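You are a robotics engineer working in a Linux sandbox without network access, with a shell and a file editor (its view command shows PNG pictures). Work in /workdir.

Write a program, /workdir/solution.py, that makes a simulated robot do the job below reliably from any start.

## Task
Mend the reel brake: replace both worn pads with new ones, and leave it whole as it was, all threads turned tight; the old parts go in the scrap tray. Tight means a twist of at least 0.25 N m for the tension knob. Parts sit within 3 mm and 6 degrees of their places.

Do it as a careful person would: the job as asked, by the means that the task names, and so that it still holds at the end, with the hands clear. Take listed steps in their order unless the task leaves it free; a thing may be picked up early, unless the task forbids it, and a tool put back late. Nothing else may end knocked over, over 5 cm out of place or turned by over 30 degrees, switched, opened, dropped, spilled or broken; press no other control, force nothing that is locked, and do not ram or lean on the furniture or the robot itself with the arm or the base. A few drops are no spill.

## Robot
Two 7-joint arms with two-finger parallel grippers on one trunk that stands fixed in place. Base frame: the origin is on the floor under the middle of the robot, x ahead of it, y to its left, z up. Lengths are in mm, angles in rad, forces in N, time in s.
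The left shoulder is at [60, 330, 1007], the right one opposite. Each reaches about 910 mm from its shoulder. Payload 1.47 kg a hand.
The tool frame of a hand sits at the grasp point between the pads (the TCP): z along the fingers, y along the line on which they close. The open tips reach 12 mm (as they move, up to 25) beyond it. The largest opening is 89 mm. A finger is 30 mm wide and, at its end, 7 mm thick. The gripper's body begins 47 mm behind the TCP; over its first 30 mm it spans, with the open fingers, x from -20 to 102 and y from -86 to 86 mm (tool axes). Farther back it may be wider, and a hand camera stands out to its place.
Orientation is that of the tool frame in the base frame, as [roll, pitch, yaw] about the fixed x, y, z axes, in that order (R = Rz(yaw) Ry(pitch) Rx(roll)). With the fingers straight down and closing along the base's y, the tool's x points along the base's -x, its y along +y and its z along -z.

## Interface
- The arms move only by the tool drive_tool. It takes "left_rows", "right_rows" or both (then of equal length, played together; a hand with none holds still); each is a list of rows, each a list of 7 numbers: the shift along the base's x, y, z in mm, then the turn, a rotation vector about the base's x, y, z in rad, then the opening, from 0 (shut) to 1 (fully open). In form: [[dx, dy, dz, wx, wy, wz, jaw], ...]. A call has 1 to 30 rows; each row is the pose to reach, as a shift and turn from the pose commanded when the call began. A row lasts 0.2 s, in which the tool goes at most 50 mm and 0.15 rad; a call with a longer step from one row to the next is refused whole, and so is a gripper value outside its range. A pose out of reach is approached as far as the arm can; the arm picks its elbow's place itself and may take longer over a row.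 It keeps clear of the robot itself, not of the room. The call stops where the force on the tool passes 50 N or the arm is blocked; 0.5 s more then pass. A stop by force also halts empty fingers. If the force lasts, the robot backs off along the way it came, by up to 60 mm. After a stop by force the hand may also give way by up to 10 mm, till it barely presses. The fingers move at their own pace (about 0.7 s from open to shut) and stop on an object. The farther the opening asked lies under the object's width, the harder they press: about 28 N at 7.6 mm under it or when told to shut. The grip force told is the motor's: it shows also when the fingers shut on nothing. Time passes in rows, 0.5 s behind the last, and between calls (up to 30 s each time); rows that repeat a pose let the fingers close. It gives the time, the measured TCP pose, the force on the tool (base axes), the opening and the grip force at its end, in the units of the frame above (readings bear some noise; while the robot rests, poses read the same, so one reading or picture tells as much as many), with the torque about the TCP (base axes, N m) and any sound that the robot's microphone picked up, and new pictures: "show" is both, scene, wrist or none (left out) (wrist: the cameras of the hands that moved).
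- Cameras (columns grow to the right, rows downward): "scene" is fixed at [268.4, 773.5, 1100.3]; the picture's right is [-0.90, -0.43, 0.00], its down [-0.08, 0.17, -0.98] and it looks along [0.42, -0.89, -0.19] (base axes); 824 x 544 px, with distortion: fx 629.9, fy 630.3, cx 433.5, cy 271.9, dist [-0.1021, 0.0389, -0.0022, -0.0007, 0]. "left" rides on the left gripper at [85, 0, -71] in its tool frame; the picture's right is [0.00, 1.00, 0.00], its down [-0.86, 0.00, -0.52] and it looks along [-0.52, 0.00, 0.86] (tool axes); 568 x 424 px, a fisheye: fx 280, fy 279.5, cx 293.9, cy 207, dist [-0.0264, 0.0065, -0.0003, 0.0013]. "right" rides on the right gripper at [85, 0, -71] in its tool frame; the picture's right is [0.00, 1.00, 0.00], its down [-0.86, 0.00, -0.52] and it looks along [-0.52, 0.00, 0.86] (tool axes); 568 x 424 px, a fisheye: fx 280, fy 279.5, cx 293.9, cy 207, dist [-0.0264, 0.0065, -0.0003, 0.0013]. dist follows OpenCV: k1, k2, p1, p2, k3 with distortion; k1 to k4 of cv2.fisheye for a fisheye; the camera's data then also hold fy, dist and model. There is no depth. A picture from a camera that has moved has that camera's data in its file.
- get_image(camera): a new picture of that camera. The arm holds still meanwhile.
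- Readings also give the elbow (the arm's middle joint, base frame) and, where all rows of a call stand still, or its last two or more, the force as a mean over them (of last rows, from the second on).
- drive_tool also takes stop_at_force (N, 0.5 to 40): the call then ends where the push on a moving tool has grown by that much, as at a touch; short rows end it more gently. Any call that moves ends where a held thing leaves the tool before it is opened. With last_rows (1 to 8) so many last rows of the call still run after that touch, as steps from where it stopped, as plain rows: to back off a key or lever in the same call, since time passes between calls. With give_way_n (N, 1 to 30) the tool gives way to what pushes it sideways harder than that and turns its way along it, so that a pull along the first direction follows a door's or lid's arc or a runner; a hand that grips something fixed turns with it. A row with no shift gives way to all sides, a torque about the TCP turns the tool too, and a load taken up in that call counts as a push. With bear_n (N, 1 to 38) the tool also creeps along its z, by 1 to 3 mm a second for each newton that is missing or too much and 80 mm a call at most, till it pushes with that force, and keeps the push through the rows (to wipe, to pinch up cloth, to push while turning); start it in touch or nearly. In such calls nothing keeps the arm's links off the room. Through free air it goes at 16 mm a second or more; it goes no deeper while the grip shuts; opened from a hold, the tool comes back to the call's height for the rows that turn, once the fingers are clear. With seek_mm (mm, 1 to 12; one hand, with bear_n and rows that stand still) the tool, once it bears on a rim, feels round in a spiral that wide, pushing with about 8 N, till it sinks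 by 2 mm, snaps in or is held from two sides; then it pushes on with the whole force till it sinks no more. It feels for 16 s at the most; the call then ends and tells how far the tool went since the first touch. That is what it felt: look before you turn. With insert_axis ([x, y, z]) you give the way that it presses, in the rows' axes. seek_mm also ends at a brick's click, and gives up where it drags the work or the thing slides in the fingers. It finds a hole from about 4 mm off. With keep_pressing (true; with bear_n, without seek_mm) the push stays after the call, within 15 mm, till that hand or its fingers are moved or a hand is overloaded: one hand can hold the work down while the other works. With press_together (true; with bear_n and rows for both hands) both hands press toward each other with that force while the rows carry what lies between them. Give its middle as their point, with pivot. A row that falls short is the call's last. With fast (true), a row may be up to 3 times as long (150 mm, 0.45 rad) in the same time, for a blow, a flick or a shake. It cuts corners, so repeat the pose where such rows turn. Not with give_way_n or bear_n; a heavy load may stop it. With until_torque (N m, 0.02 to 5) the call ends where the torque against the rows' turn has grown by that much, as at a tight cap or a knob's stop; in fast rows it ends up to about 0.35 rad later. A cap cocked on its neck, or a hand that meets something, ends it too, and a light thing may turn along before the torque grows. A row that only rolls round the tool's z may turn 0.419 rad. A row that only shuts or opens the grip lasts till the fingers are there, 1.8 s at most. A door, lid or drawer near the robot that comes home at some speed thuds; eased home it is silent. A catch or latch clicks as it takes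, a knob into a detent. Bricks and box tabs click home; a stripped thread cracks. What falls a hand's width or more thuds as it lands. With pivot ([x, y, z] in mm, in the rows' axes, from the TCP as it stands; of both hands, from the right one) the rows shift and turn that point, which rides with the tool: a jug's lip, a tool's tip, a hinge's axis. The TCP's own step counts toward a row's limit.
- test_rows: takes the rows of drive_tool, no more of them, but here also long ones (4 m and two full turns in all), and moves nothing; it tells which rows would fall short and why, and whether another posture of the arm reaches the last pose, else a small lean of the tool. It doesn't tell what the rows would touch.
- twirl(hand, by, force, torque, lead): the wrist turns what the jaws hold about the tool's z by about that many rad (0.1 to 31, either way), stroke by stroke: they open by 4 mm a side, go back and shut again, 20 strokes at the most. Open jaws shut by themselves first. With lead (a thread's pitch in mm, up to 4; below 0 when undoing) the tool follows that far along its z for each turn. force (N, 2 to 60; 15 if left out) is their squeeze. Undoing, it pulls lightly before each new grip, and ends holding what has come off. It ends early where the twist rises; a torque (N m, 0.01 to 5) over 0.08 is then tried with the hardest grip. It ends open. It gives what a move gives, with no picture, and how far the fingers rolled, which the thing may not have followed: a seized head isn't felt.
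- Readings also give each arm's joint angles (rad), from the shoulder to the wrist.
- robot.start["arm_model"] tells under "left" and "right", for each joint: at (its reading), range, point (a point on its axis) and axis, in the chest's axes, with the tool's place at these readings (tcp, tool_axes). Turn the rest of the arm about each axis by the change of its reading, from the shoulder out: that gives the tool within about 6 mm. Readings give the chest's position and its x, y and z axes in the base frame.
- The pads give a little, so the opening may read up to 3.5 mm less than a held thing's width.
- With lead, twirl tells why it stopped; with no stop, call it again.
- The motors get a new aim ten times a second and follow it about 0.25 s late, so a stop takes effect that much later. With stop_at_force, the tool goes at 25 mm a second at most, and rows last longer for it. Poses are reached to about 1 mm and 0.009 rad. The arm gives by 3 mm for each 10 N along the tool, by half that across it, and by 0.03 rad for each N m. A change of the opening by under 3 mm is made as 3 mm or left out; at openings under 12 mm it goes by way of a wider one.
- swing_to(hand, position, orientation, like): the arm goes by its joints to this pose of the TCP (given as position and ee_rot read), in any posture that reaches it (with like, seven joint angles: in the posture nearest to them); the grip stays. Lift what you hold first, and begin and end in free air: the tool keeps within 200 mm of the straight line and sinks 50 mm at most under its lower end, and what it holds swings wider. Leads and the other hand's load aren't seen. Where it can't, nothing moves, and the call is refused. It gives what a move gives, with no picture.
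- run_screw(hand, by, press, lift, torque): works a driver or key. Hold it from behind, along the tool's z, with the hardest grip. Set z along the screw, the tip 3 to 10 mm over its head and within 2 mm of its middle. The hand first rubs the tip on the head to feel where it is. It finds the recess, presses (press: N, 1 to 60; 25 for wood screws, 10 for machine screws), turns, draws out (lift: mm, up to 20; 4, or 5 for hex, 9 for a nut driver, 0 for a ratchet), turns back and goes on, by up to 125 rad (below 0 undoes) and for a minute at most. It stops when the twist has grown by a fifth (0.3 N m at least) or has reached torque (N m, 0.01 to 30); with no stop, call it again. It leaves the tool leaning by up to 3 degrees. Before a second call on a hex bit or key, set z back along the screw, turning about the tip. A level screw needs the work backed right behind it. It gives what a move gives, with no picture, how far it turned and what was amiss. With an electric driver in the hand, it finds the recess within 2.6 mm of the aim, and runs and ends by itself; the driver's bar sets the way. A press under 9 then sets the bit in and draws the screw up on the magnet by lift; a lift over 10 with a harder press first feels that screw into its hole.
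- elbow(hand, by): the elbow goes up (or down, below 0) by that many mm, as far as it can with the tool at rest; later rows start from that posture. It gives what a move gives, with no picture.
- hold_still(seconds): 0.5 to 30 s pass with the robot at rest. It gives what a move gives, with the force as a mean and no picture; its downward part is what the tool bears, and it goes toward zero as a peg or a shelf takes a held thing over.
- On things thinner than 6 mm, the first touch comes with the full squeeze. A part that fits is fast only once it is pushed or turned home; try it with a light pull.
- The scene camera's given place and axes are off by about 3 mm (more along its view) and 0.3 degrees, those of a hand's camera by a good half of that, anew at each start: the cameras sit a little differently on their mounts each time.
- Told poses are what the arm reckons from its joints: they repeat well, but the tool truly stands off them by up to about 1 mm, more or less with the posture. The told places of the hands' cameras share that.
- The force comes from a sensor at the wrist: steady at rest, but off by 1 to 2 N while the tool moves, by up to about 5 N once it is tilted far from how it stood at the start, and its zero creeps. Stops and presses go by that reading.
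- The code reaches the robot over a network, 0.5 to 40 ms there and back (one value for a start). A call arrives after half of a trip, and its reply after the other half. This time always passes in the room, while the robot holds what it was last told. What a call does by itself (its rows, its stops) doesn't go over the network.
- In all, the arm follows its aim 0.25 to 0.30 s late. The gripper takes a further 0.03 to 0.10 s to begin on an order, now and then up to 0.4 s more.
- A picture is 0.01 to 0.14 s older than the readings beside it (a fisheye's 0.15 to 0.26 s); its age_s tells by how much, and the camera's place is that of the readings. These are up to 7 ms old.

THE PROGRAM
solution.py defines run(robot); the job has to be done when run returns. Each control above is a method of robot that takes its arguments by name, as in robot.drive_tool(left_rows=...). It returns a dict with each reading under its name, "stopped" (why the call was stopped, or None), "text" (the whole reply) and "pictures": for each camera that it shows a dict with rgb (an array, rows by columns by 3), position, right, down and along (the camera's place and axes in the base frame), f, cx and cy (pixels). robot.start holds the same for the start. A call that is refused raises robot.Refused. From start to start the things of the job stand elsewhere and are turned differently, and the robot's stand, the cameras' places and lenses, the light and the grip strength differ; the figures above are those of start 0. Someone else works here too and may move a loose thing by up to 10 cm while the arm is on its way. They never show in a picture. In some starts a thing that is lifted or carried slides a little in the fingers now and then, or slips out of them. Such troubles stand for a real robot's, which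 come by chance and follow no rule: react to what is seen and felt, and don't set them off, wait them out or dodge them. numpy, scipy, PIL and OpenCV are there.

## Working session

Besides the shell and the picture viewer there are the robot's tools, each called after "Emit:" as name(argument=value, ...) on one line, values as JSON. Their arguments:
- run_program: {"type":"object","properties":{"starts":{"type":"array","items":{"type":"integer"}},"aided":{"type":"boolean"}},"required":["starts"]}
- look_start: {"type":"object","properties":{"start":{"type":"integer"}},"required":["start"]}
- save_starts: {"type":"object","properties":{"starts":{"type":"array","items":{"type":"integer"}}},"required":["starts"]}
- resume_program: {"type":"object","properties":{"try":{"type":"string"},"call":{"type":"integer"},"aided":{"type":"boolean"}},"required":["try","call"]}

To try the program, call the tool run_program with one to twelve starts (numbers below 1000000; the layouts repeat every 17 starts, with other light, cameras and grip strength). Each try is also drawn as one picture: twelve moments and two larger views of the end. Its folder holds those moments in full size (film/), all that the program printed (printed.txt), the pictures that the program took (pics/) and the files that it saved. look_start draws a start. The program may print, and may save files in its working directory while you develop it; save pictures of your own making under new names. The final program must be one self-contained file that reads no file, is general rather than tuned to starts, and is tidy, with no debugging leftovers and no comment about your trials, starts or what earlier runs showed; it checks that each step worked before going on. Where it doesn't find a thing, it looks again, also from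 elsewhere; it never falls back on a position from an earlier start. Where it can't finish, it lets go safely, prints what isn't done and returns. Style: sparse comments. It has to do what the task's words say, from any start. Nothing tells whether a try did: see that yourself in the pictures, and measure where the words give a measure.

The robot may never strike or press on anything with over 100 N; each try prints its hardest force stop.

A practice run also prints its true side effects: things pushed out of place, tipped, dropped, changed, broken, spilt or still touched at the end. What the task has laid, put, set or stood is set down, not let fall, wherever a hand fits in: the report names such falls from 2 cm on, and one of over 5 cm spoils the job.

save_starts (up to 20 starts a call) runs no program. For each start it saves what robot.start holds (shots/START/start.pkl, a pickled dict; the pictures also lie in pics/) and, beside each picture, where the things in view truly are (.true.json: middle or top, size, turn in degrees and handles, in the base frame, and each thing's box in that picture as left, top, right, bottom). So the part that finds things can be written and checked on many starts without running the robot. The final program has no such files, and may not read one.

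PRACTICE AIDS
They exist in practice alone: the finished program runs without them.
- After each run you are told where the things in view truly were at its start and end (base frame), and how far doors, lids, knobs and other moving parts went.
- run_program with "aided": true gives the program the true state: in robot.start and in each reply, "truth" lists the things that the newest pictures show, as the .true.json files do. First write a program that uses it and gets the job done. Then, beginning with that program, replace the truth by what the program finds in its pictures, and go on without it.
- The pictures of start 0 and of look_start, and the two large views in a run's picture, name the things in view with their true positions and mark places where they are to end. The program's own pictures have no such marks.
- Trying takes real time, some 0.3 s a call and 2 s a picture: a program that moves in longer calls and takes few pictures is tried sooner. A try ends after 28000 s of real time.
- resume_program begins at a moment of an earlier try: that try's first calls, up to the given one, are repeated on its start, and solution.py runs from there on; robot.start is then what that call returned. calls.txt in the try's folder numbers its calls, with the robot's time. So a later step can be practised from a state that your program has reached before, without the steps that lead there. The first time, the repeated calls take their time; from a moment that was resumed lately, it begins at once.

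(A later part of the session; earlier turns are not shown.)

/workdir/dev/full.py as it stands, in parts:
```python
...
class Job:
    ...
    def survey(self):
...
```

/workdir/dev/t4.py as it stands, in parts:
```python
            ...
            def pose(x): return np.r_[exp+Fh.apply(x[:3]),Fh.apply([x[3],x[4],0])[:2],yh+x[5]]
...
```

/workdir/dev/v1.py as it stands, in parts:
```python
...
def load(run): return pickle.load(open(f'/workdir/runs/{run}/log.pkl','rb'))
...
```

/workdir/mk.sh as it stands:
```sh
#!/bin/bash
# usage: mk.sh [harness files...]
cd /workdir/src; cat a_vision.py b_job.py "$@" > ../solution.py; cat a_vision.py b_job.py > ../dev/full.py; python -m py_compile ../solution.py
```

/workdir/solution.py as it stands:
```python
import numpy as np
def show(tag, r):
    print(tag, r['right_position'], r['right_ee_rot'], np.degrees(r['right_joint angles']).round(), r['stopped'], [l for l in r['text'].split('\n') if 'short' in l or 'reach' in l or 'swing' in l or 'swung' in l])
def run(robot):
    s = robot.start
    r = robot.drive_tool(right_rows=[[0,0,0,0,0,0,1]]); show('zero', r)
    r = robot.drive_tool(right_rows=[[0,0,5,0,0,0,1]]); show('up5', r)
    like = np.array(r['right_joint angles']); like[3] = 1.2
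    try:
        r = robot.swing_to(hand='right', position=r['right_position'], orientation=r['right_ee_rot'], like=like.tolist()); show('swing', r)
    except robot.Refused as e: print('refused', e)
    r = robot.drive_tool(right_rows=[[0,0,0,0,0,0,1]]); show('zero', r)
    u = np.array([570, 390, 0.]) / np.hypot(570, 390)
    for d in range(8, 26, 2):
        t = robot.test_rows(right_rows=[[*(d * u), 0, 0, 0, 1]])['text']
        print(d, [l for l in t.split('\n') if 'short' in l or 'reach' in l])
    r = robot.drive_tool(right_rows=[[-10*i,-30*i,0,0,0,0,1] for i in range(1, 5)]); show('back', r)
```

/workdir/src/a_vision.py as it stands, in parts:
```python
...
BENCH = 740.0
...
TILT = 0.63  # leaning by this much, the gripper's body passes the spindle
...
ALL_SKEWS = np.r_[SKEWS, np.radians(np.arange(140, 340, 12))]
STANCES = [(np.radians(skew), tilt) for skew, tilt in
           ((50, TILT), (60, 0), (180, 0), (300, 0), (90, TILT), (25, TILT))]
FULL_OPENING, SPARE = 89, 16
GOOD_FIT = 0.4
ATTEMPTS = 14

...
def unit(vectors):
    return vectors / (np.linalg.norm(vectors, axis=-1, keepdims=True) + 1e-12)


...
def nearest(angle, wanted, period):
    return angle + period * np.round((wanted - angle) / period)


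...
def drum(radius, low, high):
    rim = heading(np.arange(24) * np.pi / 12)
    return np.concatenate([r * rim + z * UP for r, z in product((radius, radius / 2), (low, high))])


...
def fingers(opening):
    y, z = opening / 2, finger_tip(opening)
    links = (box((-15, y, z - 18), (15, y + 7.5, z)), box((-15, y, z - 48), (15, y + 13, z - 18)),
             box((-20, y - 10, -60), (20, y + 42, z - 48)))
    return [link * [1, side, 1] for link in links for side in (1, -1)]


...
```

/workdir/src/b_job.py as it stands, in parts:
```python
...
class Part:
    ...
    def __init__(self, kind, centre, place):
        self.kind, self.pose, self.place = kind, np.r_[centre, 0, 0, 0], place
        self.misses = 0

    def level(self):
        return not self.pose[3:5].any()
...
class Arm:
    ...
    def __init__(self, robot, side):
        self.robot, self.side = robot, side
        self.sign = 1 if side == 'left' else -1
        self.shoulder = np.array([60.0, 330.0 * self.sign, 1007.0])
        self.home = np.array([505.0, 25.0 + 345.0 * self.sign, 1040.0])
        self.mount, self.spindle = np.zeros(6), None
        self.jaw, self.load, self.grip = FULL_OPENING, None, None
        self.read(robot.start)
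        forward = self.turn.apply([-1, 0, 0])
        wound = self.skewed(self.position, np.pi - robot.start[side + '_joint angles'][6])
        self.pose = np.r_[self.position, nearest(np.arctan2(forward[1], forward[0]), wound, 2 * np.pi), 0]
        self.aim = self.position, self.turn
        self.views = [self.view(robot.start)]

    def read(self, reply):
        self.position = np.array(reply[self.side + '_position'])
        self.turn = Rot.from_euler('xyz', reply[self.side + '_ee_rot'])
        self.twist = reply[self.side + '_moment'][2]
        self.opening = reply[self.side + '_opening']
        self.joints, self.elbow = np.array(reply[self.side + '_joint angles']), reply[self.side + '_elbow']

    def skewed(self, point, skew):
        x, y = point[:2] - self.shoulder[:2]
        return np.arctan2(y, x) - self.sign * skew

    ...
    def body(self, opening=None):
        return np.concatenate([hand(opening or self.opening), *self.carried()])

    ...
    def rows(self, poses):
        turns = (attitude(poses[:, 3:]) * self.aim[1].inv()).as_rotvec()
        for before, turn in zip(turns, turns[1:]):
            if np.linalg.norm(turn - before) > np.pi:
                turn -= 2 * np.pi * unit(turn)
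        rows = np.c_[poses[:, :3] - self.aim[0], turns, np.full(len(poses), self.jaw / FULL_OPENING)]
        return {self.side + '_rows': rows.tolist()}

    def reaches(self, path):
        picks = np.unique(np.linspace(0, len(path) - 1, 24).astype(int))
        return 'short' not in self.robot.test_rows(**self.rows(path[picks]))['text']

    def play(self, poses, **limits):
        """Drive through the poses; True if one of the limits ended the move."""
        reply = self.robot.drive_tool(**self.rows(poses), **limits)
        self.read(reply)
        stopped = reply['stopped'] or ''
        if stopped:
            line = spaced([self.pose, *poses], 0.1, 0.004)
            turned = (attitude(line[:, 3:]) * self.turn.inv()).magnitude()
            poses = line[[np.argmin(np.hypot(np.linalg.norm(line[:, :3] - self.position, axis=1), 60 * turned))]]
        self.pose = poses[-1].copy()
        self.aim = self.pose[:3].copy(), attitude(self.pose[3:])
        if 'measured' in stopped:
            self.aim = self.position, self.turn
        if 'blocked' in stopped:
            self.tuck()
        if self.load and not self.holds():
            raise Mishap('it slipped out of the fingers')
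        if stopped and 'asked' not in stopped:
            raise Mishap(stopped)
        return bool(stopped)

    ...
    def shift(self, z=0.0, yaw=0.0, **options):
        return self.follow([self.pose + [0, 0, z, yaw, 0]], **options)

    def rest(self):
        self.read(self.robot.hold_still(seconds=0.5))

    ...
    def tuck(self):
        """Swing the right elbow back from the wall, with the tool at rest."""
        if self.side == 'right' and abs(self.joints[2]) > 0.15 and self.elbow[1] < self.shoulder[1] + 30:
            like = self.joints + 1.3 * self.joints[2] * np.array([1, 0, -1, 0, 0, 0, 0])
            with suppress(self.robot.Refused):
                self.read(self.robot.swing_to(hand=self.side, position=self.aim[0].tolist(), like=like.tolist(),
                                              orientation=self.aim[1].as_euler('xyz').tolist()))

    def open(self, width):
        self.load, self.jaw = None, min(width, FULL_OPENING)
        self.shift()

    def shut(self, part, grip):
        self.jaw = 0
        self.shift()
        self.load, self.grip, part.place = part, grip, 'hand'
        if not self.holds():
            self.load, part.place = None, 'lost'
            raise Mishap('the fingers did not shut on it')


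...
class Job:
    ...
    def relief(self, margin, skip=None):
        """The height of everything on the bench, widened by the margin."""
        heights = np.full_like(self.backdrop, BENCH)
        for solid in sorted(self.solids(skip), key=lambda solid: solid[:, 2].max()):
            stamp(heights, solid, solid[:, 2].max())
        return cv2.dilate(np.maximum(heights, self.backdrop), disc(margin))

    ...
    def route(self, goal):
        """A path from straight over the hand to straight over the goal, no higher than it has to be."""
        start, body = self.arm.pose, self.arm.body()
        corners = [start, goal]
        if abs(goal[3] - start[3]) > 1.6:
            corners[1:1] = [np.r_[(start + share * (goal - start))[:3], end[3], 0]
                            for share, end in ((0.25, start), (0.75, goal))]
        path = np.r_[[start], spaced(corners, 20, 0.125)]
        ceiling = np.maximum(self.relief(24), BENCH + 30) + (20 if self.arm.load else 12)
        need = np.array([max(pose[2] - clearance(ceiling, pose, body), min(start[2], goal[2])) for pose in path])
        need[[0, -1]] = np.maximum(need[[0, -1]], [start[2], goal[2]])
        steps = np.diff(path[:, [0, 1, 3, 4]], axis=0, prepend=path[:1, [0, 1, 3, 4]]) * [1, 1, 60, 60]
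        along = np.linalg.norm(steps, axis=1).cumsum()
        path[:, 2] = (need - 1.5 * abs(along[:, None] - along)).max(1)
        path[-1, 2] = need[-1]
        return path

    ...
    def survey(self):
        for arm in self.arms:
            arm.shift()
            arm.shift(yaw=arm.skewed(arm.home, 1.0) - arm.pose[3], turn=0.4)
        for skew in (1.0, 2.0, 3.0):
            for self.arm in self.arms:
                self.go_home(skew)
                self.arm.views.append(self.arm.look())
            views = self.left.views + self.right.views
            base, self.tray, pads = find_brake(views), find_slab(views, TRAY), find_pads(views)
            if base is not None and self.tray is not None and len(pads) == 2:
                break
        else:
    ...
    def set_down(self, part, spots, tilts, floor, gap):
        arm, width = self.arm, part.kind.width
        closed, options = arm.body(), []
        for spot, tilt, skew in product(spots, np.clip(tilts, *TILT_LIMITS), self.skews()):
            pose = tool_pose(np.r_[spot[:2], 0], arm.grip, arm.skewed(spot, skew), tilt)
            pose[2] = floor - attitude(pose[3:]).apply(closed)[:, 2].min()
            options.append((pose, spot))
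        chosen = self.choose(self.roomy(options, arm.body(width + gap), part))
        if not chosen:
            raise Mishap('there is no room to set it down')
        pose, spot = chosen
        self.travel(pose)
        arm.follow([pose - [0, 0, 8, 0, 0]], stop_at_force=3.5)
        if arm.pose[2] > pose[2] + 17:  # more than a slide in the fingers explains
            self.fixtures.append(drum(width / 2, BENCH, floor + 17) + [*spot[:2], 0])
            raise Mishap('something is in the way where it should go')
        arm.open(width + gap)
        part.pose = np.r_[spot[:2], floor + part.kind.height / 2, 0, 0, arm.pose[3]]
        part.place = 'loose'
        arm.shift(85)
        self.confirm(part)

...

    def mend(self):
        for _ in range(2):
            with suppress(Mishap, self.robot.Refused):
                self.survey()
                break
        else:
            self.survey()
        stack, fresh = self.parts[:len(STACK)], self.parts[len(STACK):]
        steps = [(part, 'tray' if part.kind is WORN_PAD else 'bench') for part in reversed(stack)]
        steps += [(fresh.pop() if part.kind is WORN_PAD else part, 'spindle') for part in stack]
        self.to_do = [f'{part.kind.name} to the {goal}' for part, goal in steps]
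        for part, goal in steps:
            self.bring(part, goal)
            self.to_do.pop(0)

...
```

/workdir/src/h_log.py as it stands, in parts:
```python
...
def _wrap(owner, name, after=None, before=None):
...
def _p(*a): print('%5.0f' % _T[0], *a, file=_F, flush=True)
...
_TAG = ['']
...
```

```bash
cd /workdir; python - <<'E'
import re
p='src/b_job.py'; s=open(p).read()
def rep(a,b,n=1):
    global s
    assert s.count(a)==n,(a,s.count(a))
    s=s.replace(a,b)
rep("""        forward = self.turn.apply([-1, 0, 0])
        wound = self.skewed(self.position, np.pi - robot.start[side + '_joint angles'][6])
        self.pose = np.r_[self.position, nearest(np.arctan2(forward[1], forward[0]), wound, 2 * np.pi), 0]
        self.aim = self.position, self.turn
        self.views""","""        self.adopt(self.skewed(self.position, np.pi - self.joints[6]))
        self.views""")
rep("""    def skewed(self, point, skew):""","""    def adopt(self, yaw):
        \"\"\"Go on from the measured pose, with its yaw unwrapped near this one.\"\"\"
        x, y, z = self.turn.apply([-1, 0, 0])
        self.pose = np.r_[self.position, nearest(np.arctan2(y, x), yaw, 2 * np.pi), np.arcsin(z)]
        self.aim = self.position, self.turn

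    def skewed(self, point, skew):""")
rep("""        picks = np.unique(np.linspace(0, len(path) - 1, 24).astype(int))
        return 'short' not in self.robot.test_rows(**self.rows(path[picks]))['text']
""","""        picks = np.unique(np.linspace(0, len(path) - 1, 24).astype(int))
        beyond = path[-2:] + np.r_[REACH_MARGIN * unit(path[-1, :2] - self.shoulder[:2]), 0, 0, 0]
        return 'short' not in self.robot.test_rows(**self.rows(np.r_[path[picks], beyond]))['text']
""")
rep("""        stopped = reply['stopped'] or ''
        if stopped:
""","""        short = 'out of reach' in reply['text']
        stopped = 'the arm falls short' if short else reply['stopped'] or ''
        if stopped:
""")
rep("""        if 'measured' in stopped:
            self.aim = self.position, self.turn
        if 'blocked' in stopped:
            self.tuck()
""","""        if 'measured' in stopped:
            self.aim = self.position, self.turn
        if short or 'measured' in stopped and 'asked' not in stopped:
            self.adopt(self.pose[3])
        if short or 'blocked' in stopped:
            self.tuck()
""")
rep('''        """Swing the right elbow back from the wall, with the tool at rest."""
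        if self.side == 'right' and abs(self.joints[2]) > 0.15 and self.elbow[1] < self.shoulder[1] + 30:
            like = self.joints + 1.3 * self.joints[2] * np.array([1, 0, -1, 0, 0, 0, 0])
            with suppress(self.robot.Refused):
                self.read(self.robot.swing_to(hand=self.side, position=self.aim[0].tolist(), like=like.tolist(),
                                              orientation=self.aim[1].as_euler('xyz').tolist()))
''','''        """With the tool at rest, bend an overstretched elbow, or swing the right one back from the wall."""
        if self.joints[3] < STRAIGHT_ELBOW:
            like = self.joints + np.eye(7)[3]
        elif self.side == 'right' and abs(self.joints[2]) > 0.15 and self.elbow[1] < self.shoulder[1] + 70:
            like = self.joints + 1.3 * self.joints[2] * np.array([1, 0, -1, 0, 0, 0, 0])
        else:
            return
        with suppress(self.robot.Refused):
            self.read(self.robot.swing_to(hand=self.side, position=self.aim[0].tolist(), like=like.tolist(),
                                          orientation=self.aim[1].as_euler('xyz').tolist()))
''')
rep("""        ceiling = np.maximum(self.relief(24), BENCH + 30) + (20 if self.arm.load else 12)
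""","""        ceiling = np.maximum(self.relief(24), BENCH + 30) + (max(20, load.kind.height) if load else 12)
""")
rep("""        start, body = self.arm.pose, self.arm.body()
""","""        start, body, load = self.arm.pose, self.arm.body(), self.arm.load
""")
rep("""        if arm.pose[2] > pose[2] + 17:  # more than a slide in the fingers explains
            self.fixtures.append(drum(width / 2, BENCH, floor + 17) + [*spot[:2], 0])
""","""        # An early touch that repeats at another spot is the part hanging low in the fingers.
        before, part.sag = part.sag, arm.pose[2] - pose[2]
        if part.sag > 17 and not -3 < part.sag - before < 12:
            self.fixtures.append(drum(width / 2, BENCH, floor + 17) + [*spot[:2], 0])
""")
rep("""        self.misses = 0

    def level""","""        self.misses, self.sag = 0, 0

    def level""")
rep("""        self.load, self.grip, part.place = part, grip, 'hand'
""","""        self.load, self.grip, part.place, part.sag = part, grip, 'hand', 0
""")
rep("""        for arm in self.arms:
            arm.shift()
            arm.shift(yaw=arm.skewed(arm.home, 1.0) - arm.pose[3], turn=0.4)
        for skew""","""        for skew""")
rep("""    def mend(self):
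""","""    def mend(self):
        for arm in self.arms:
            arm.shift()
            arm.shift(yaw=arm.skewed(arm.home, 1.0) - arm.pose[3], turn=0.4)
""")
open(p,'w').write(s)
p='src/a_vision.py'; s=open(p).read()
rep("""FULL_OPENING, SPARE = 89, 16
""","""FULL_OPENING, SPARE = 89, 16
REACH_MARGIN, STRAIGHT_ELBOW = 11, 0.4
""")
open(p,'w').write(s)
E
grep -h 'stopped in\|MISHAP' runs/02[234]*/log.txt | sed -E 's/^ *[0-9]+ //; s/[0-9.-]+//g; s/\[.*//' | sort | uniq -c | sort -rn | head -40
```

```text
     49 !! MISHAP search it is nowhere to be seen  
     45 !! MISHAP park it slipped out of the fingers  
     31 !! MISHAP put_on it slipped out of the fingers 
     29 !! MISHAP scrap it slipped out of the fingers  
     23 !! MISHAP unscrew it is not on the spindle  
     20 !! MISHAP pick_up the fingers did not shut on it  
     18 !! MISHAP drag the fingers cannot get at it  
     17 !! MISHAP take_off the fingers did not shut on it  
     12 !! MISHAP pick_up the fingers cannot get at it  
     11 !! MISHAP park it is not where it was  
      4 !! MISHAP pick_up it has been moved  
      3 !! MISHAP take_off something is in the way of the fingers  
      3 !! MISHAP pick_up something is in the way of the fingers  
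      3 !! MISHAP pick_up it is not where it was  
      2 !! MISHAP take_off it slipped out of the fingers  
      1 !! MISHAP take_off stopped in row  (right hand): the arm was blocked; the commanded pose is now the measured one  
      1 !! MISHAP survey stopped in row  (right hand): the arm was blocked (forearm on something outside); the commanded pose is now the measured one  
```

```bash
cd /workdir; cat >> src/h_log.py <<'E'
_MINQ = {}
def _mq(r, s, reply):
    k = s.side[0]
    if s.joints[3] < _MINQ.get(k, (9,))[0]: _MINQ[k] = (s.joints[3], _TAG[0])
_wrap(Arm, 'read', _mq)
_wrap(Job, 'withdraw', before=lambda s: _p('minq4', {k: (np.degrees(v[0]).round(), v[1]) for k, v in _MINQ.items()}))
_wrap(Job, 'set_down', lambda r, s, part, *a: abs(part.sag) > 3 and _p('  sag', part.kind.name, round(part.sag, 1)))
E
./mk.sh h_log.py; cat > dev/sum.sh <<'E'
#!/bin/bash
for d in /workdir/runs/$1_start*; do echo "=== $(basename $d)  $(grep -E 'minq4' $d/log.txt | sed 's/np.float64//g') $(grep calib $d/log.txt | awk '{printf "%s/%s ", $3, $NF}') $(grep tight $d/log.txt | awk '{print $3,$4}' | tr '\n' ' ') tucks $(grep -c tuck $d/log.txt)"; grep -E 'DROP|MISHAP|find_pose|DRAGGED|CRASH|!! off|!! TEXT|sag|elbow' $d/log.txt | cut -c1-190 | head -${2:-14}; done
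E
chmod +x dev/sum.sh
```

```text
(no output)
```

Emit:
run_program(starts=[3004,4080,4081,4083,4084,4085,4086,4087,4090,4092,4093,4110], aided=true)

```text
start 3004: the program ran to its end; ended at 681 s after 425 calls; force stops 0; side effects: none; picture: runs/030_start3004/film.png
truly, at the start (base frame, mm): brake pad middle [464.0, 253.0, 755.0], turned -73.0 degrees; brake disc middle [630.0, 80.0, 811.0], turned -90.0 degrees; brake pad middle [554.0, 281.0, 755.0], turned -73.0 degrees; pressure plate middle [630.0, 80.0, 829.0], turned -90.0 degrees; coil spring middle [630.0, 80.0, 850.0], turned -90.0 degrees; spring collar middle [630.0, 80.0, 870.0], turned -90.0 degrees; tension knob middle [630.0, 80.0, 886.0], turned -90.0 degrees; worn pad middle [630.0, 80.0, 801.0], turned -90.0 degrees; worn pad middle [630.0, 80.0, 821.0], turned -90.0 degrees; scrap tray top [651.0, -262.0, 744.0], turned -86.0 degrees; pad rest middle [509.0, 267.0, 746.0], turned -73.0 degrees
truly, at the end (base frame, mm): brake pad middle [630.0, 80.0, 821.0], turned -87.0 degrees; brake disc middle [630.0, 80.0, 811.0], turned -89.0 degrees; brake pad middle [630.0, 80.0, 801.0], turned -89.0 degrees; pressure plate middle [630.0, 80.0, 829.0], turned -89.0 degrees; coil spring middle [630.0, 81.0, 850.0], turned -89.0 degrees; spring collar middle [630.0, 80.0, 870.0], turned -90.0 degrees; tension knob middle [630.0, 80.0, 886.0], turned -23.0 degrees; worn pad middle [688.0, -261.0, 747.0], turned -42.0 degrees; worn pad middle [615.0, -265.0, 747.0], turned -113.0 degrees; scrap tray top [650.0, -261.0, 744.0], turned -85.0 degrees; pad rest middle [509.0, 267.0, 746.0], turned -73.0 degrees; scrap tray middle [650.0, -261.0, 755.0], turned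 -85.0 degrees
The brake is mended.

start 4080: the program ran to its end; ended at 710 s after 448 calls; force stops 0; side effects: none; picture: runs/030_start4080/film.png
truly, at the start (base frame, mm): brake pad middle [559.0, 165.0, 755.0], turned -72.0 degrees; brake disc middle [680.0, 80.0, 811.0], turned -90.0 degrees; brake pad middle [648.0, 195.0, 755.0], turned -72.0 degrees; pressure plate middle [680.0, 80.0, 829.0], turned -90.0 degrees; coil spring middle [680.0, 80.0, 850.0], turned -90.0 degrees; spring collar middle [680.0, 80.0, 870.0], turned -90.0 degrees; tension knob middle [680.0, 80.0, 886.0], turned -90.0 degrees; worn pad middle [680.0, 80.0, 801.0], turned -90.0 degrees; worn pad middle [680.0, 80.0, 821.0], turned -90.0 degrees; scrap tray top [694.0, -178.0, 744.0], turned -62.0 degrees
truly, at the end (base frame, mm): brake pad middle [680.0, 81.0, 801.0], turned -76.0 degrees; brake disc middle [680.0, 81.0, 811.0], turned -89.0 degrees; brake pad middle [680.0, 81.0, 821.0], turned -83.0 degrees; pressure plate middle [680.0, 81.0, 829.0], turned -105.0 degrees; coil spring middle [680.0, 82.0, 850.0], turned -89.0 degrees; spring collar middle [680.0, 80.0, 870.0], turned -88.0 degrees; tension knob middle [680.0, 80.0, 886.0], turned -24.0 degrees; worn pad middle [733.0, -160.0, 747.0], turned -132.0 degrees; worn pad middle [665.0, -198.0, 747.0], turned -93.0 degrees; scrap tray top [696.0, -176.0, 744.0], turned -62.0 degrees; pad rest middle [603.0, 180.0, 746.0], turned -72.0 degrees; scrap tray middle [696.0, -176.0, 755.0], turned -62.0 degrees
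The brake is mended.

start 4081: the program ran to its end; ended at 741 s after 459 calls; force stops 0; side effects: none; picture: runs/030_start4081/film.png
truly, at the start (base frame, mm): brake pad middle [506.0, 250.0, 755.0], turned -118.0 degrees; brake disc middle [630.0, 30.0, 811.0], turned -90.0 degrees; brake pad middle [588.0, 205.0, 755.0], turned -118.0 degrees; pressure plate middle [630.0, 30.0, 829.0], turned -90.0 degrees; coil spring middle [630.0, 30.0, 850.0], turned -90.0 degrees; spring collar middle [630.0, 30.0, 870.0], turned -90.0 degrees; tension knob middle [630.0, 30.0, 886.0], turned -90.0 degrees; worn pad middle [630.0, 30.0, 801.0], turned -90.0 degrees; worn pad middle [630.0, 30.0, 821.0], turned -90.0 degrees; scrap tray top [519.0, -201.0, 744.0], turned -63.0 degrees; scrap tray middle [519.0, -201.0, 755.0], turned -63.0 degrees
truly, at the end (base frame, mm): brake pad middle [630.0, 30.0, 821.0], turned -135.0 degrees; brake disc middle [630.0, 30.0, 811.0], turned -91.0 degrees; brake pad middle [630.0, 30.0, 801.0], turned -132.0 degrees; pressure plate middle [630.0, 30.0, 829.0], turned -93.0 degrees; coil spring middle [630.0, 31.0, 850.0], turned -93.0 degrees; spring collar middle [630.0, 30.0, 870.0], turned -92.0 degrees; tension knob middle [630.0, 30.0, 886.0], turned 151.0 degrees; worn pad middle [548.0, -185.0, 747.0], turned -127.0 degrees; worn pad middle [490.0, -216.0, 747.0], turned -90.0 degrees; scrap tray top [520.0, -199.0, 744.0], turned -63.0 degrees; scrap tray middle [520.0, -199.0, 755.0], turned -63.0 degrees; pad rest middle [547.0, 228.0, 746.0], turned -118.0 degrees
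The brake is mended.

start 4083: the program ran to its end; ended at 723 s after 450 calls; force stops 0; side effects: none; picture: runs/030_start4083/film.png
truly, at the start (base frame, mm): brake pad middle [563.0, 198.0, 755.0], turned -106.0 degrees; brake disc middle [630.0, 30.0, 811.0], turned -90.0 degrees; brake pad middle [654.0, 172.0, 755.0], turned -106.0 degrees; pressure plate middle [630.0, 30.0, 829.0], turned -90.0 degrees; coil spring middle [630.0, 30.0, 850.0], turned -90.0 degrees; spring collar middle [630.0, 30.0, 870.0], turned -90.0 degrees; tension knob middle [630.0, 30.0, 886.0], turned -90.0 degrees; worn pad middle [630.0, 30.0, 801.0], turned -90.0 degrees; worn pad middle [630.0, 30.0, 821.0], turned -90.0 degrees; scrap tray top [534.0, -249.0, 744.0], turned -74.0 degrees; scrap tray middle [534.0, -249.0, 755.0], turned -74.0 degrees
truly, at the end (base frame, mm): brake pad middle [630.0, 30.0, 821.0], turned -120.0 degrees; brake disc middle [630.0, 30.0, 811.0], turned -91.0 degrees; brake pad middle [630.0, 30.0, 801.0], turned -120.0 degrees; pressure plate middle [630.0, 30.0, 829.0], turned -92.0 degrees; coil spring middle [630.0, 31.0, 850.0], turned -91.0 degrees; spring collar middle [630.0, 30.0, 870.0], turned -91.0 degrees; tension knob middle [630.0, 30.0, 886.0], turned -149.0 degrees; worn pad middle [563.0, -243.0, 747.0], turned -65.0 degrees; worn pad middle [499.0, -259.0, 747.0], turned -95.0 degrees; scrap tray top [534.0, -248.0, 744.0], turned -74.0 degrees; scrap tray middle [534.0, -248.0, 755.0], turned -74.0 degrees; pad rest middle [606.0, 183.0, 746.0], turned -106.0 degrees
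The brake is mended.

start 4084: the program ran to its end; ended at 703 s after 445 calls; force stops 0; side effects: none; picture: runs/030_start4084/film.png
truly, at the start (base frame, mm): brake pad middle [446.0, 164.0, 755.0], turned -102.0 degrees; brake disc middle [530.0, 30.0, 811.0], turned -90.0 degrees; brake pad middle [538.0, 144.0, 755.0], turned -102.0 degrees; pressure plate middle [530.0, 30.0, 829.0], turned -90.0 degrees; coil spring middle [530.0, 30.0, 850.0], turned -90.0 degrees; spring collar middle [530.0, 30.0, 870.0], turned -90.0 degrees; tension knob middle [530.0, 30.0, 886.0], turned -90.0 degrees; worn pad middle [530.0, 30.0, 801.0], turned -90.0 degrees; worn pad middle [530.0, 30.0, 821.0], turned -90.0 degrees; scrap tray top [588.0, -303.0, 744.0], turned -81.0 degrees; pad rest middle [492.0, 154.0, 746.0], turned -102.0 degrees
truly, at the end (base frame, mm): brake pad middle [530.0, 31.0, 821.0], turned -110.0 degrees; brake disc middle [530.0, 30.0, 811.0], turned -92.0 degrees; brake pad middle [530.0, 30.0, 801.0], turned -114.0 degrees; pressure plate middle [530.0, 30.0, 829.0], turned -93.0 degrees; coil spring middle [530.0, 31.0, 850.0], turned -91.0 degrees; spring collar middle [530.0, 31.0, 870.0], turned -94.0 degrees; tension knob middle [530.0, 30.0, 886.0], turned 148.0 degrees; worn pad middle [616.0, -298.0, 747.0], turned -78.0 degrees; worn pad middle [549.0, -306.0, 747.0], turned -138.0 degrees; scrap tray top [588.0, -300.0, 744.0], turned -81.0 degrees; scrap tray middle [588.0, -300.0, 755.0], turned -81.0 degrees; pad rest middle [492.0, 154.0, 746.0], turned -102.0 degrees
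The brake is mended.

start 4085: the program ran to its end; ended at 686 s after 434 calls; force stops 0; side effects: none; picture: runs/030_start4085/film.png
truly, at the start (base frame, mm): brake pad middle [532.0, 169.0, 755.0], turned -58.0 degrees; brake disc middle [630.0, 80.0, 811.0], turned -90.0 degrees; brake pad middle [612.0, 219.0, 755.0], turned -58.0 degrees; pressure plate middle [630.0, 80.0, 829.0], turned -90.0 degrees; coil spring middle [630.0, 80.0, 850.0], turned -90.0 degrees; spring collar middle [630.0, 80.0, 870.0], turned -90.0 degrees; tension knob middle [630.0, 80.0, 886.0], turned -90.0 degrees; worn pad middle [630.0, 80.0, 801.0], turned -90.0 degrees; worn pad middle [630.0, 80.0, 821.0], turned -90.0 degrees; scrap tray top [607.0, -221.0, 744.0], turned -109.0 degrees
truly, at the end (base frame, mm): brake pad middle [630.0, 80.0, 821.0], turned -61.0 degrees; brake disc middle [630.0, 80.0, 811.0], turned -89.0 degrees; brake pad middle [630.0, 80.0, 801.0], turned -70.0 degrees; pressure plate middle [630.0, 80.0, 829.0], turned -90.0 degrees; coil spring middle [630.0, 80.0, 850.0], turned -90.0 degrees; spring collar middle [630.0, 80.0, 870.0], turned -89.0 degrees; tension knob middle [630.0, 80.0, 886.0], turned -25.0 degrees; worn pad middle [641.0, -234.0, 747.0], turned -70.0 degrees; worn pad middle [573.0, -222.0, 747.0], turned -138.0 degrees; scrap tray top [608.0, -220.0, 744.0], turned -109.0 degrees; scrap tray middle [608.0, -220.0, 755.0], turned -109.0 degrees; pad rest middle [572.0, 194.0, 746.0], turned -58.0 degrees
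The brake is mended.

start 4086: the program ran to its end; ended at 762 s after 478 calls; force stops 0; side effects: none; picture: runs/030_start4086/film.png
truly, at the start (base frame, mm): brake pad middle [595.0, 158.0, 755.0], turned -80.0 degrees; brake disc middle [630.0, -20.0, 811.0], turned -90.0 degrees; brake pad middle [688.0, 175.0, 755.0], turned -80.0 degrees; pressure plate middle [630.0, -20.0, 829.0], turned -90.0 degrees; coil spring middle [630.0, -20.0, 850.0], turned -90.0 degrees; spring collar middle [630.0, -20.0, 870.0], turned -90.0 degrees; tension knob middle [630.0, -20.0, 886.0], turned -90.0 degrees; worn pad middle [630.0, -20.0, 801.0], turned -90.0 degrees; worn pad middle [630.0, -20.0, 821.0], turned -90.0 degrees; scrap tray top [508.0, -333.0, 744.0], turned -97.0 degrees
truly, at the end (base frame, mm): brake pad middle [630.0, -19.0, 821.0], turned -96.0 degrees; brake disc middle [630.0, -20.0, 811.0], turned -95.0 degrees; brake pad middle [630.0, -19.0, 801.0], turned -97.0 degrees; pressure plate middle [630.0, -19.0, 829.0], turned -94.0 degrees; coil spring middle [630.0, -19.0, 850.0], turned -91.0 degrees; spring collar middle [630.0, -19.0, 870.0], turned -97.0 degrees; tension knob middle [630.0, -20.0, 886.0], turned 148.0 degrees; worn pad middle [542.0, -347.0, 747.0], turned -42.0 degrees; worn pad middle [473.0, -329.0, 747.0], turned -114.0 degrees; scrap tray top [510.0, -331.0, 744.0], turned -97.0 degrees; scrap tray middle [510.0, -331.0, 755.0], turned -97.0 degrees; pad rest middle [642.0, 166.0, 746.0], turned -80.0 degrees
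The brake is mended.

start 4087: the program ran to its end; ended at 705 s after 447 calls; force stops 0; side effects: none; picture: runs/030_start4087/film.png
truly, at the start (base frame, mm): brake pad middle [569.0, 146.0, 755.0], turned -89.0 degrees; brake disc middle [580.0, 30.0, 811.0], turned -90.0 degrees; brake pad middle [663.0, 147.0, 755.0], turned -89.0 degrees; pressure plate middle [580.0, 30.0, 829.0], turned -90.0 degrees; coil spring middle [580.0, 30.0, 850.0], turned -90.0 degrees; spring collar middle [580.0, 30.0, 870.0], turned -90.0 degrees; tension knob middle [580.0, 30.0, 886.0], turned -90.0 degrees; worn pad middle [580.0, 30.0, 801.0], turned -90.0 degrees; worn pad middle [580.0, 30.0, 821.0], turned -90.0 degrees; scrap tray top [462.0, -226.0, 744.0], turned -91.0 degrees; pad rest middle [616.0, 147.0, 746.0], turned -89.0 degrees; scrap tray middle [462.0, -226.0, 755.0], turned -91.0 degrees
truly, at the end (base frame, mm): brake pad middle [580.0, 30.0, 821.0], turned -98.0 degrees; brake disc middle [580.0, 30.0, 811.0], turned -92.0 degrees; brake pad middle [580.0, 30.0, 801.0], turned -117.0 degrees; pressure plate middle [580.0, 30.0, 829.0], turned -91.0 degrees; coil spring middle [580.0, 31.0, 850.0], turned -91.0 degrees; spring collar middle [580.0, 30.0, 870.0], turned -94.0 degrees; tension knob middle [580.0, 30.0, 886.0], turned -152.0 degrees; worn pad middle [497.0, -222.0, 747.0], turned -41.0 degrees; worn pad middle [427.0, -226.0, 747.0], turned -121.0 degrees; scrap tray top [462.0, -224.0, 744.0], turned -91.0 degrees; scrap tray middle [462.0, -224.0, 755.0], turned -91.0 degrees; pad rest middle [615.0, 147.0, 746.0], turned -89.0 degrees
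The brake is mended.

start 4090: the program ran to its end; ended at 713 s after 458 calls; force stops 0; side effects: none; picture: runs/030_start4090/film.png
truly, at the start (base frame, mm): brake pad middle [560.0, 133.0, 755.0], turned -87.0 degrees; brake disc middle [630.0, 30.0, 811.0], turned -90.0 degrees; brake pad middle [653.0, 138.0, 755.0], turned -87.0 degrees; pressure plate middle [630.0, 30.0, 829.0], turned -90.0 degrees; coil spring middle [630.0, 30.0, 850.0], turned -90.0 degrees; spring collar middle [630.0, 30.0, 870.0], turned -90.0 degrees; tension knob middle [630.0, 30.0, 886.0], turned -90.0 degrees; worn pad middle [630.0, 30.0, 801.0], turned -90.0 degrees; worn pad middle [630.0, 30.0, 821.0], turned -90.0 degrees; scrap tray top [514.0, -214.0, 744.0], turned -65.0 degrees; scrap tray middle [514.0, -214.0, 755.0], turned -65.0 degrees
truly, at the end (base frame, mm): brake pad middle [630.0, 30.0, 821.0], turned -94.0 degrees; brake disc middle [630.0, 31.0, 811.0], turned -91.0 degrees; brake pad middle [629.0, 30.0, 801.0], turned -96.0 degrees; pressure plate middle [630.0, 30.0, 829.0], turned -92.0 degrees; coil spring middle [630.0, 31.0, 850.0], turned -91.0 degrees; spring collar middle [630.0, 30.0, 870.0], turned -93.0 degrees; tension knob middle [630.0, 30.0, 886.0], turned -149.0 degrees; worn pad middle [541.0, -201.0, 747.0], turned -44.0 degrees; worn pad middle [480.0, -229.0, 747.0], turned -89.0 degrees; scrap tray top [514.0, -213.0, 744.0], turned -65.0 degrees; scrap tray middle [514.0, -213.0, 755.0], turned -65.0 degrees; pad rest middle [606.0, 135.0, 746.0], turned -87.0 degrees
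The brake is mended.

start 4092: the program ran to its end; ended at 689 s after 441 calls; force stops 0; side effects: none; picture: runs/030_start4092/film.png
truly, at the start (base frame, mm): brake pad middle [464.0, 253.0, 755.0], turned -73.0 degrees; brake disc middle [630.0, 80.0, 811.0], turned -90.0 degrees; brake pad middle [554.0, 281.0, 755.0], turned -73.0 degrees; pressure plate middle [630.0, 80.0, 829.0], turned -90.0 degrees; coil spring middle [630.0, 80.0, 850.0], turned -90.0 degrees; spring collar middle [630.0, 80.0, 870.0], turned -90.0 degrees; tension knob middle [630.0, 80.0, 886.0], turned -90.0 degrees; worn pad middle [630.0, 80.0, 801.0], turned -90.0 degrees; worn pad middle [630.0, 80.0, 821.0], turned -90.0 degrees; scrap tray top [651.0, -261.0, 744.0], turned -86.0 degrees
truly, at the end (base frame, mm): brake pad middle [631.0, 80.0, 821.0], turned -89.0 degrees; brake disc middle [630.0, 81.0, 811.0], turned -89.0 degrees; brake pad middle [630.0, 81.0, 801.0], turned -90.0 degrees; pressure plate middle [630.0, 80.0, 829.0], turned -89.0 degrees; coil spring middle [630.0, 81.0, 850.0], turned -89.0 degrees; spring collar middle [630.0, 81.0, 870.0], turned -90.0 degrees; tension knob middle [630.0, 80.0, 886.0], turned -23.0 degrees; worn pad middle [686.0, -258.0, 747.0], turned -41.0 degrees; worn pad middle [617.0, -264.0, 747.0], turned -132.0 degrees; scrap tray top [649.0, -260.0, 744.0], turned -85.0 degrees; pad rest middle [509.0, 267.0, 746.0], turned -73.0 degrees; scrap tray middle [649.0, -260.0, 755.0], turned -85.0 degrees
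The brake is mended.

start 4093: the program ran to its end; ended at 706 s after 464 calls; force stops 0; side effects: none; picture: runs/030_start4093/film.png
truly, at the start (base frame, mm): brake pad middle [636.0, 195.0, 755.0], turned -63.0 degrees; brake disc middle [680.0, -20.0, 811.0], turned -90.0 degrees; brake pad middle [719.0, 238.0, 755.0], turned -63.0 degrees; pressure plate middle [680.0, -20.0, 829.0], turned -90.0 degrees; coil spring middle [680.0, -20.0, 850.0], turned -90.0 degrees; spring collar middle [680.0, -20.0, 870.0], turned -90.0 degrees; tension knob middle [680.0, -20.0, 886.0], turned -90.0 degrees; worn pad middle [680.0, -20.0, 801.0], turned -90.0 degrees; worn pad middle [680.0, -20.0, 821.0], turned -90.0 degrees; scrap tray top [601.0, -360.0, 744.0], turned -65.0 degrees
truly, at the end (base frame, mm): brake pad middle [680.0, -20.0, 821.0], turned -79.0 degrees; brake disc middle [680.0, -20.0, 811.0], turned -92.0 degrees; brake pad middle [680.0, -19.0, 801.0], turned -86.0 degrees; pressure plate middle [680.0, -20.0, 829.0], turned -93.0 degrees; coil spring middle [681.0, -19.0, 850.0], turned -91.0 degrees; spring collar middle [680.0, -20.0, 870.0], turned -93.0 degrees; tension knob middle [680.0, -20.0, 886.0], turned 145.0 degrees; worn pad middle [632.0, -347.0, 747.0], turned -132.0 degrees; worn pad middle [571.0, -375.0, 747.0], turned -135.0 degrees; scrap tray top [604.0, -360.0, 744.0], turned -65.0 degrees; scrap tray middle [604.0, -360.0, 755.0], turned -65.0 degrees; pad rest middle [677.0, 216.0, 746.0], turned -63.0 degrees
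The brake is mended.

start 4110: the program ran to its end; ended at 861 s after 591 calls; force stops 0; side effects: none; picture: runs/030_start4110/film.png
truly, at the start (base frame, mm): brake pad middle [636.0, 195.0, 755.0], turned -63.0 degrees; brake disc middle [680.0, -20.0, 811.0], turned -90.0 degrees; brake pad middle [720.0, 237.0, 755.0], turned -63.0 degrees; pressure plate middle [680.0, -20.0, 829.0], turned -90.0 degrees; coil spring middle [680.0, -20.0, 850.0], turned -90.0 degrees; spring collar middle [680.0, -20.0, 870.0], turned -90.0 degrees; tension knob middle [680.0, -20.0, 886.0], turned -90.0 degrees; worn pad middle [680.0, -20.0, 801.0], turned -90.0 degrees; worn pad middle [680.0, -20.0, 821.0], turned -90.0 degrees; scrap tray top [601.0, -361.0, 744.0], turned -65.0 degrees
truly, at the end (base frame, mm): brake pad middle [680.0, -20.0, 821.0], turned -80.0 degrees; brake disc middle [680.0, -20.0, 811.0], turned -93.0 degrees; brake pad middle [679.0, -20.0, 801.0], turned -93.0 degrees; pressure plate middle [680.0, -20.0, 829.0], turned -64.0 degrees; coil spring middle [680.0, -20.0, 850.0], turned -92.0 degrees; spring collar middle [680.0, -20.0, 870.0], turned -93.0 degrees; tension knob middle [680.0, -20.0, 886.0], turned -157.0 degrees; worn pad middle [632.0, -346.0, 747.0], turned -132.0 degrees; worn pad middle [571.0, -374.0, 747.0], turned -135.0 degrees; scrap tray top [605.0, -360.0, 744.0], turned -65.0 degrees; scrap tray middle [605.0, -360.0, 755.0], turned -65.0 degrees; pad rest middle [678.0, 216.0, 746.0], turned -63.0 degrees
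The brake is mended.
```

```bash
cd /workdir; dev/sum.sh 030
```

```text
=== 030_start3004    677 minq4 {'l': ((72.0), 'park'), 'r': ((70.0), 'scrap')} 2/0.86 4/0.81  True 0.52  tucks 9
    1    elbow  left 0 -> 43.0 [  65.9  514.  1241.1] [ 388.8  251.4 1079.8   -6.3   -0. ] q [  81.  -45.  -44.  122.  -30.   93. -136.]
    4    elbow  left 43.0 -> -2.0 [ -26.9  342.  1292.1] [ 388.8  251.4 1079.8   -0.9   -0. ] q [ 10. -27.   3. 124.   1.  83. 140.]
  161 !! off unscrew left [629.8  81.  910.5  -1.5   0. ] e [ 0.8 -0.5  3.9] f [-1.3  0.8  0.6] {}
  285   sag worn pad -8.0
  322   sag brake disc 6.8
  360   sag worn pad -8.0
=== 030_start4080    706 minq4 {'l': ((56.0), 'unscrew'), 'r': ((67.0), 'take_off')} 2/0.71 4/0.82  True 0.64  tucks 8
    4    elbow  left 18.0 -> -28.0 [ -57.2  259.1 1270.8] [ 332.7  206.6 1177.2   -0.9    0. ] q [-21. -36.  27. 109.  16. 103. 132.]
  194 !! MISHAP park it slipped out of the fingers  
  212   find_pose spring collar 3 [610. 358.] (array([610.9, 356.6, 744.5]), array([ 0., -0.])) q 0.67 true (array([611., 357., 744.]), 0)
  310   sag worn pad -8.0
  385   sag worn pad -8.0
=== 030_start4081    737 minq4 {'l': ((63.0), 'pick_up'), 'r': ((55.0), 'survey')} 4/0.83 4/0.84  True 0.55  tucks 13
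    4    elbow  left 28.0 -> -25.0 [ -71.9  270.  1267. ] [ 325.1  218.  1157.9   -0.9    0. ] q [-16. -38.  23. 115.  14. 100. 133.]
  251 !! MISHAP take_off it slipped out of the fingers  
  337   sag worn pad -8.0
  414   sag worn pad -8.0
=== 030_start4083    718 minq4 {'l': ((62.0), 'park'), 'r': ((53.0), 'survey')} 4/0.86 4/0.87  True 0.48  tucks 9
  325   sag worn pad -8.0
  398   sag worn pad -8.0
=== 030_start4084    699 minq4 {'l': ((91.0), 'pick_up'), 'r': ((89.0), 'survey')} 4/0.84 4/0.87  True 0.49  tucks 11
    4    elbow  left 26.0 -> -10.0 [ -37.1  332.  1288.1] [ 354.1  168.  1093.5   -0.9    0. ] q [  9. -29.  15. 122.   7.  86. 150.]
  316   sag worn pad -4.8
  388   sag worn pad -8.0
=== 030_start4085    682 minq4 {'l': ((63.0), 'park'), 'r': ((83.0), 'take_off')} 2/0.86 4/0.83  True 0.52  tucks 10
    4    elbow  left 23.0 -> -33.0 [ -73.8  233.  1255. ] [ 321.2  223.2 1153.2   -0.9   -0. ] q [-28. -42.  28. 116.  19. 103. 126.]
  291   sag worn pad -8.0
  370   sag worn pad -8.0
=== 030_start4086    754 minq4 {'l': ((57.0), 'survey'), 'r': ((66.0), 'twist_tight')} 4/0.85 4/0.86  True 0.46 {'l': (np.float64(57.0),  tucks 14
  335   sag worn pad -3.6
=== 030_start4087    701 minq4 {'l': ((84.0), 'unscrew'), 'r': ((75.0), 'survey')} 4/0.82 4/0.81  True 0.66  tucks 11
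    1    elbow  left 0 -> 41.0 [  80.9  498.  1252.1] [ 400.4  233.  1096.1   -6.3    0. ] q [  84.  -41.  -45.  117.  -28.   94. -135.]
    4    elbow  left 41.0 -> 1.0 [  -7.1  354.9 1296. ] [ 400.4  233.  1096.1   -0.9    0. ] q [ 19. -24.  -2. 119.  -1.  85. 145.]
  315   sag worn pad -8.0
=== 030_start4090    709 minq4 {'l': ((41.0), 'pick_up'), 'r': ((53.0), 'survey')} 4/0.85 4/0.87  True 0.53  tucks 11
  319   sag worn pad -8.0
  390   sag worn pad -8.0
=== 030_start4092    685 minq4 {'l': ((72.0), 'pick_up'), 'r': ((70.0), 'scrap')} 2/0.86 4/0.86  True 0.5  tucks 9
  289   sag worn pad -4.4
  364   sag worn pad -8.0
=== 030_start4093    699 minq4 {'l': ((79.0), 'take_off'), 'r': ((36.0), 'put_on')} 2/0.83 2/0.83  True 0.58  tucks 13
    4    elbow  left 22.0 -> -16.0 [ -43.1  304.  1284.9] [ 344.2  187.9 1166.    -0.9    0. ] q [ -4. -30.  20. 110.  10.  98. 143.]
  380 !! MISHAP pick_up it has been moved  
=== 030_start4110    854 minq4 {'l': ((68.0), 'pick_up'), 'r': ((35.0), 'twist_tight')} 2/0.84 4/0.86  True 0.47 {'l': (np.float64(68.0),  tucks 20
  290 !! off take_off right [679.1 -21.7 885.2   1.3   0.6] e [1.  1.4 3.1] f [0.9 1.1 1.9] {}
  390   sag worn pad -3.5
  597 !! TEXT ['heard: thud']
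  597 !! MISHAP put_on it slipped out of the fingers [] 
  615   find_pose tension knob 3 [ 680. -154.] (array([ 682.2, -153. ,  751. ]), array([180. ,   0.3])) q 0.81 true None
  642 !! MISHAP park it is not where it was  
  664   find_pose tension knob 3 [ 600. -178.] (array([ 597.3, -180.1,  762.7]), array([86.9, 12.5])) q 0.70 true (array([ 598., -180.,  762.]), 90)
  808    elbow screw_down right 17.0 -> -19.0 [ 286.8 -187.9 1136.9] [679.7 -19.2 898.1   1.5   0. ] q [ 36.  54. -21.  49.  17.  79. 114.]
```

```bash
cd /workdir; for d in runs/030_start*; do echo "$(basename $d) $(grep calib $d/log.txt | sed -E 's/.*calib ([0-9]) \[[^]]*\] (\[[^]]*\]).*/\1 \2/' | tr '\n' ' ')"; done; grep -h '  on ' runs/030_start4093/log.txt runs/030_start4110/log.txt runs/030_start4080/log.txt runs/030_start4086/log.txt| cut -c1-200
```

```text
030_start3004 2 [630.6  81.5] 4 [629.8  81. ] 
030_start4080 2 [681.1  82.4] 4 [680.   80.3] 
030_start4081 4 [629.8  31.3] 4 [630.1  29.7] 
030_start4083 4 [630.9  30.4] 4 [629.7  30.8] 
030_start4084 4 [529.6  30.4] 4 [530.5  30.3] 
030_start4085 2 [631.6  79. ] 4 [629.1  79.3] 
030_start4086 4 [629.6 -20.3] 4 [629.2 -19.4] 
030_start4087 4 [579.8  29.6] 4 [580.9  30.2] 
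030_start4090 4 [630.5  30.8] 4 [629.6  30.5] 
030_start4092 2 [630.2  78.6] 4 [629.6  80.1] 
030_start4093 2 [681.4 -20.4] 2 [680.6 -20. ] 
030_start4110 2 [679.2 -21.1] 4 [679.7 -19.2] 
  409   on new pad touches ['797.8[-2 -1  2]']
  438   on brake disc touches ['804.4[-1 -1  0]']
  465   on new pad touches ['817.8[-1 -1  1]']
  495   on pressure plate touches ['823.9[-1 -1  1]']
  522   on coil spring touches ['833.6[-1 -1  1]']
  552   on spring collar touches ['866.4[-1 -1  1]']
  699   on tension knob touches ['886.1[1 0 0]']
  427   on new pad touches ['798.4[ 3  0 -2]']
  456   on brake disc touches ['804.7[-1  0  1]']
  483   on new pad touches ['817.6[-1  0  1]']
  516   on pressure plate touches ['824.2[0 1 0]']
  543   on coil spring touches ['834.0[0 1 1]']
  573   on spring collar touches ['865.7[0 0 1]']
  854   on tension knob touches ['895.2[1 0 0]', '895.3[1 0 0]', '894.7[ 0 -1  0]', '882.2[1 1 0]']
  421   on new pad touches ['798.5[0 0 0]']
  458   on brake disc touches ['803.9[-1 -1  0]']
  485   on new pad touches ['816.5[0 0 0]']
  518   on pressure plate touches ['824.1[-1 -1  0]']
  550   on coil spring touches ['833.9[ 0 -1  0]']
  576   on spring collar touches ['865.7[0 0 0]']
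  706   on tension knob touches ['885.5[0 1 0]']
  446   on new pad touches ['798.4[0 0 0]']
  480   on brake disc touches ['803.5[ 0  0 -2]']
  506   on new pad touches ['817.9[ 1 -1  0]']
  543   on pressure plate touches ['823.9[1 0 0]']
  578   on coil spring touches ['834.3[ 1 -1  1]']
  606   on spring collar touches ['867.9[ 1 -2  0]']
  754   on tension knob touches ['884.9[ 0 -1  0]']
```

```bash
cd /workdir; python - <<'E'
p='src/a_vision.py'; s=open(p).read()
a="((50, TILT), (60, 0), (180, 0), (300, 0), (90, TILT), (25, TILT))]"
assert a in s
s=s.replace(a,"((50, TILT), (60, 0), (180, 0), (300, 0), (90, TILT), (180, -0.3), (315, 0.3), (25, TILT))]")
open(p,'w').write(s)
E
cat > src/h_survey.py <<'E'
def _mend(s):
    for arm in s.arms:
        arm.shift(); arm.shift(yaw=arm.skewed(arm.home, 1.0) - arm.pose[3], turn=0.4)
    s.survey(); s.to_do = []
Job.mend = _mend
_SAVE = False
E
./mk.sh h_log.py h_survey.py
```

```text
(no output)
```

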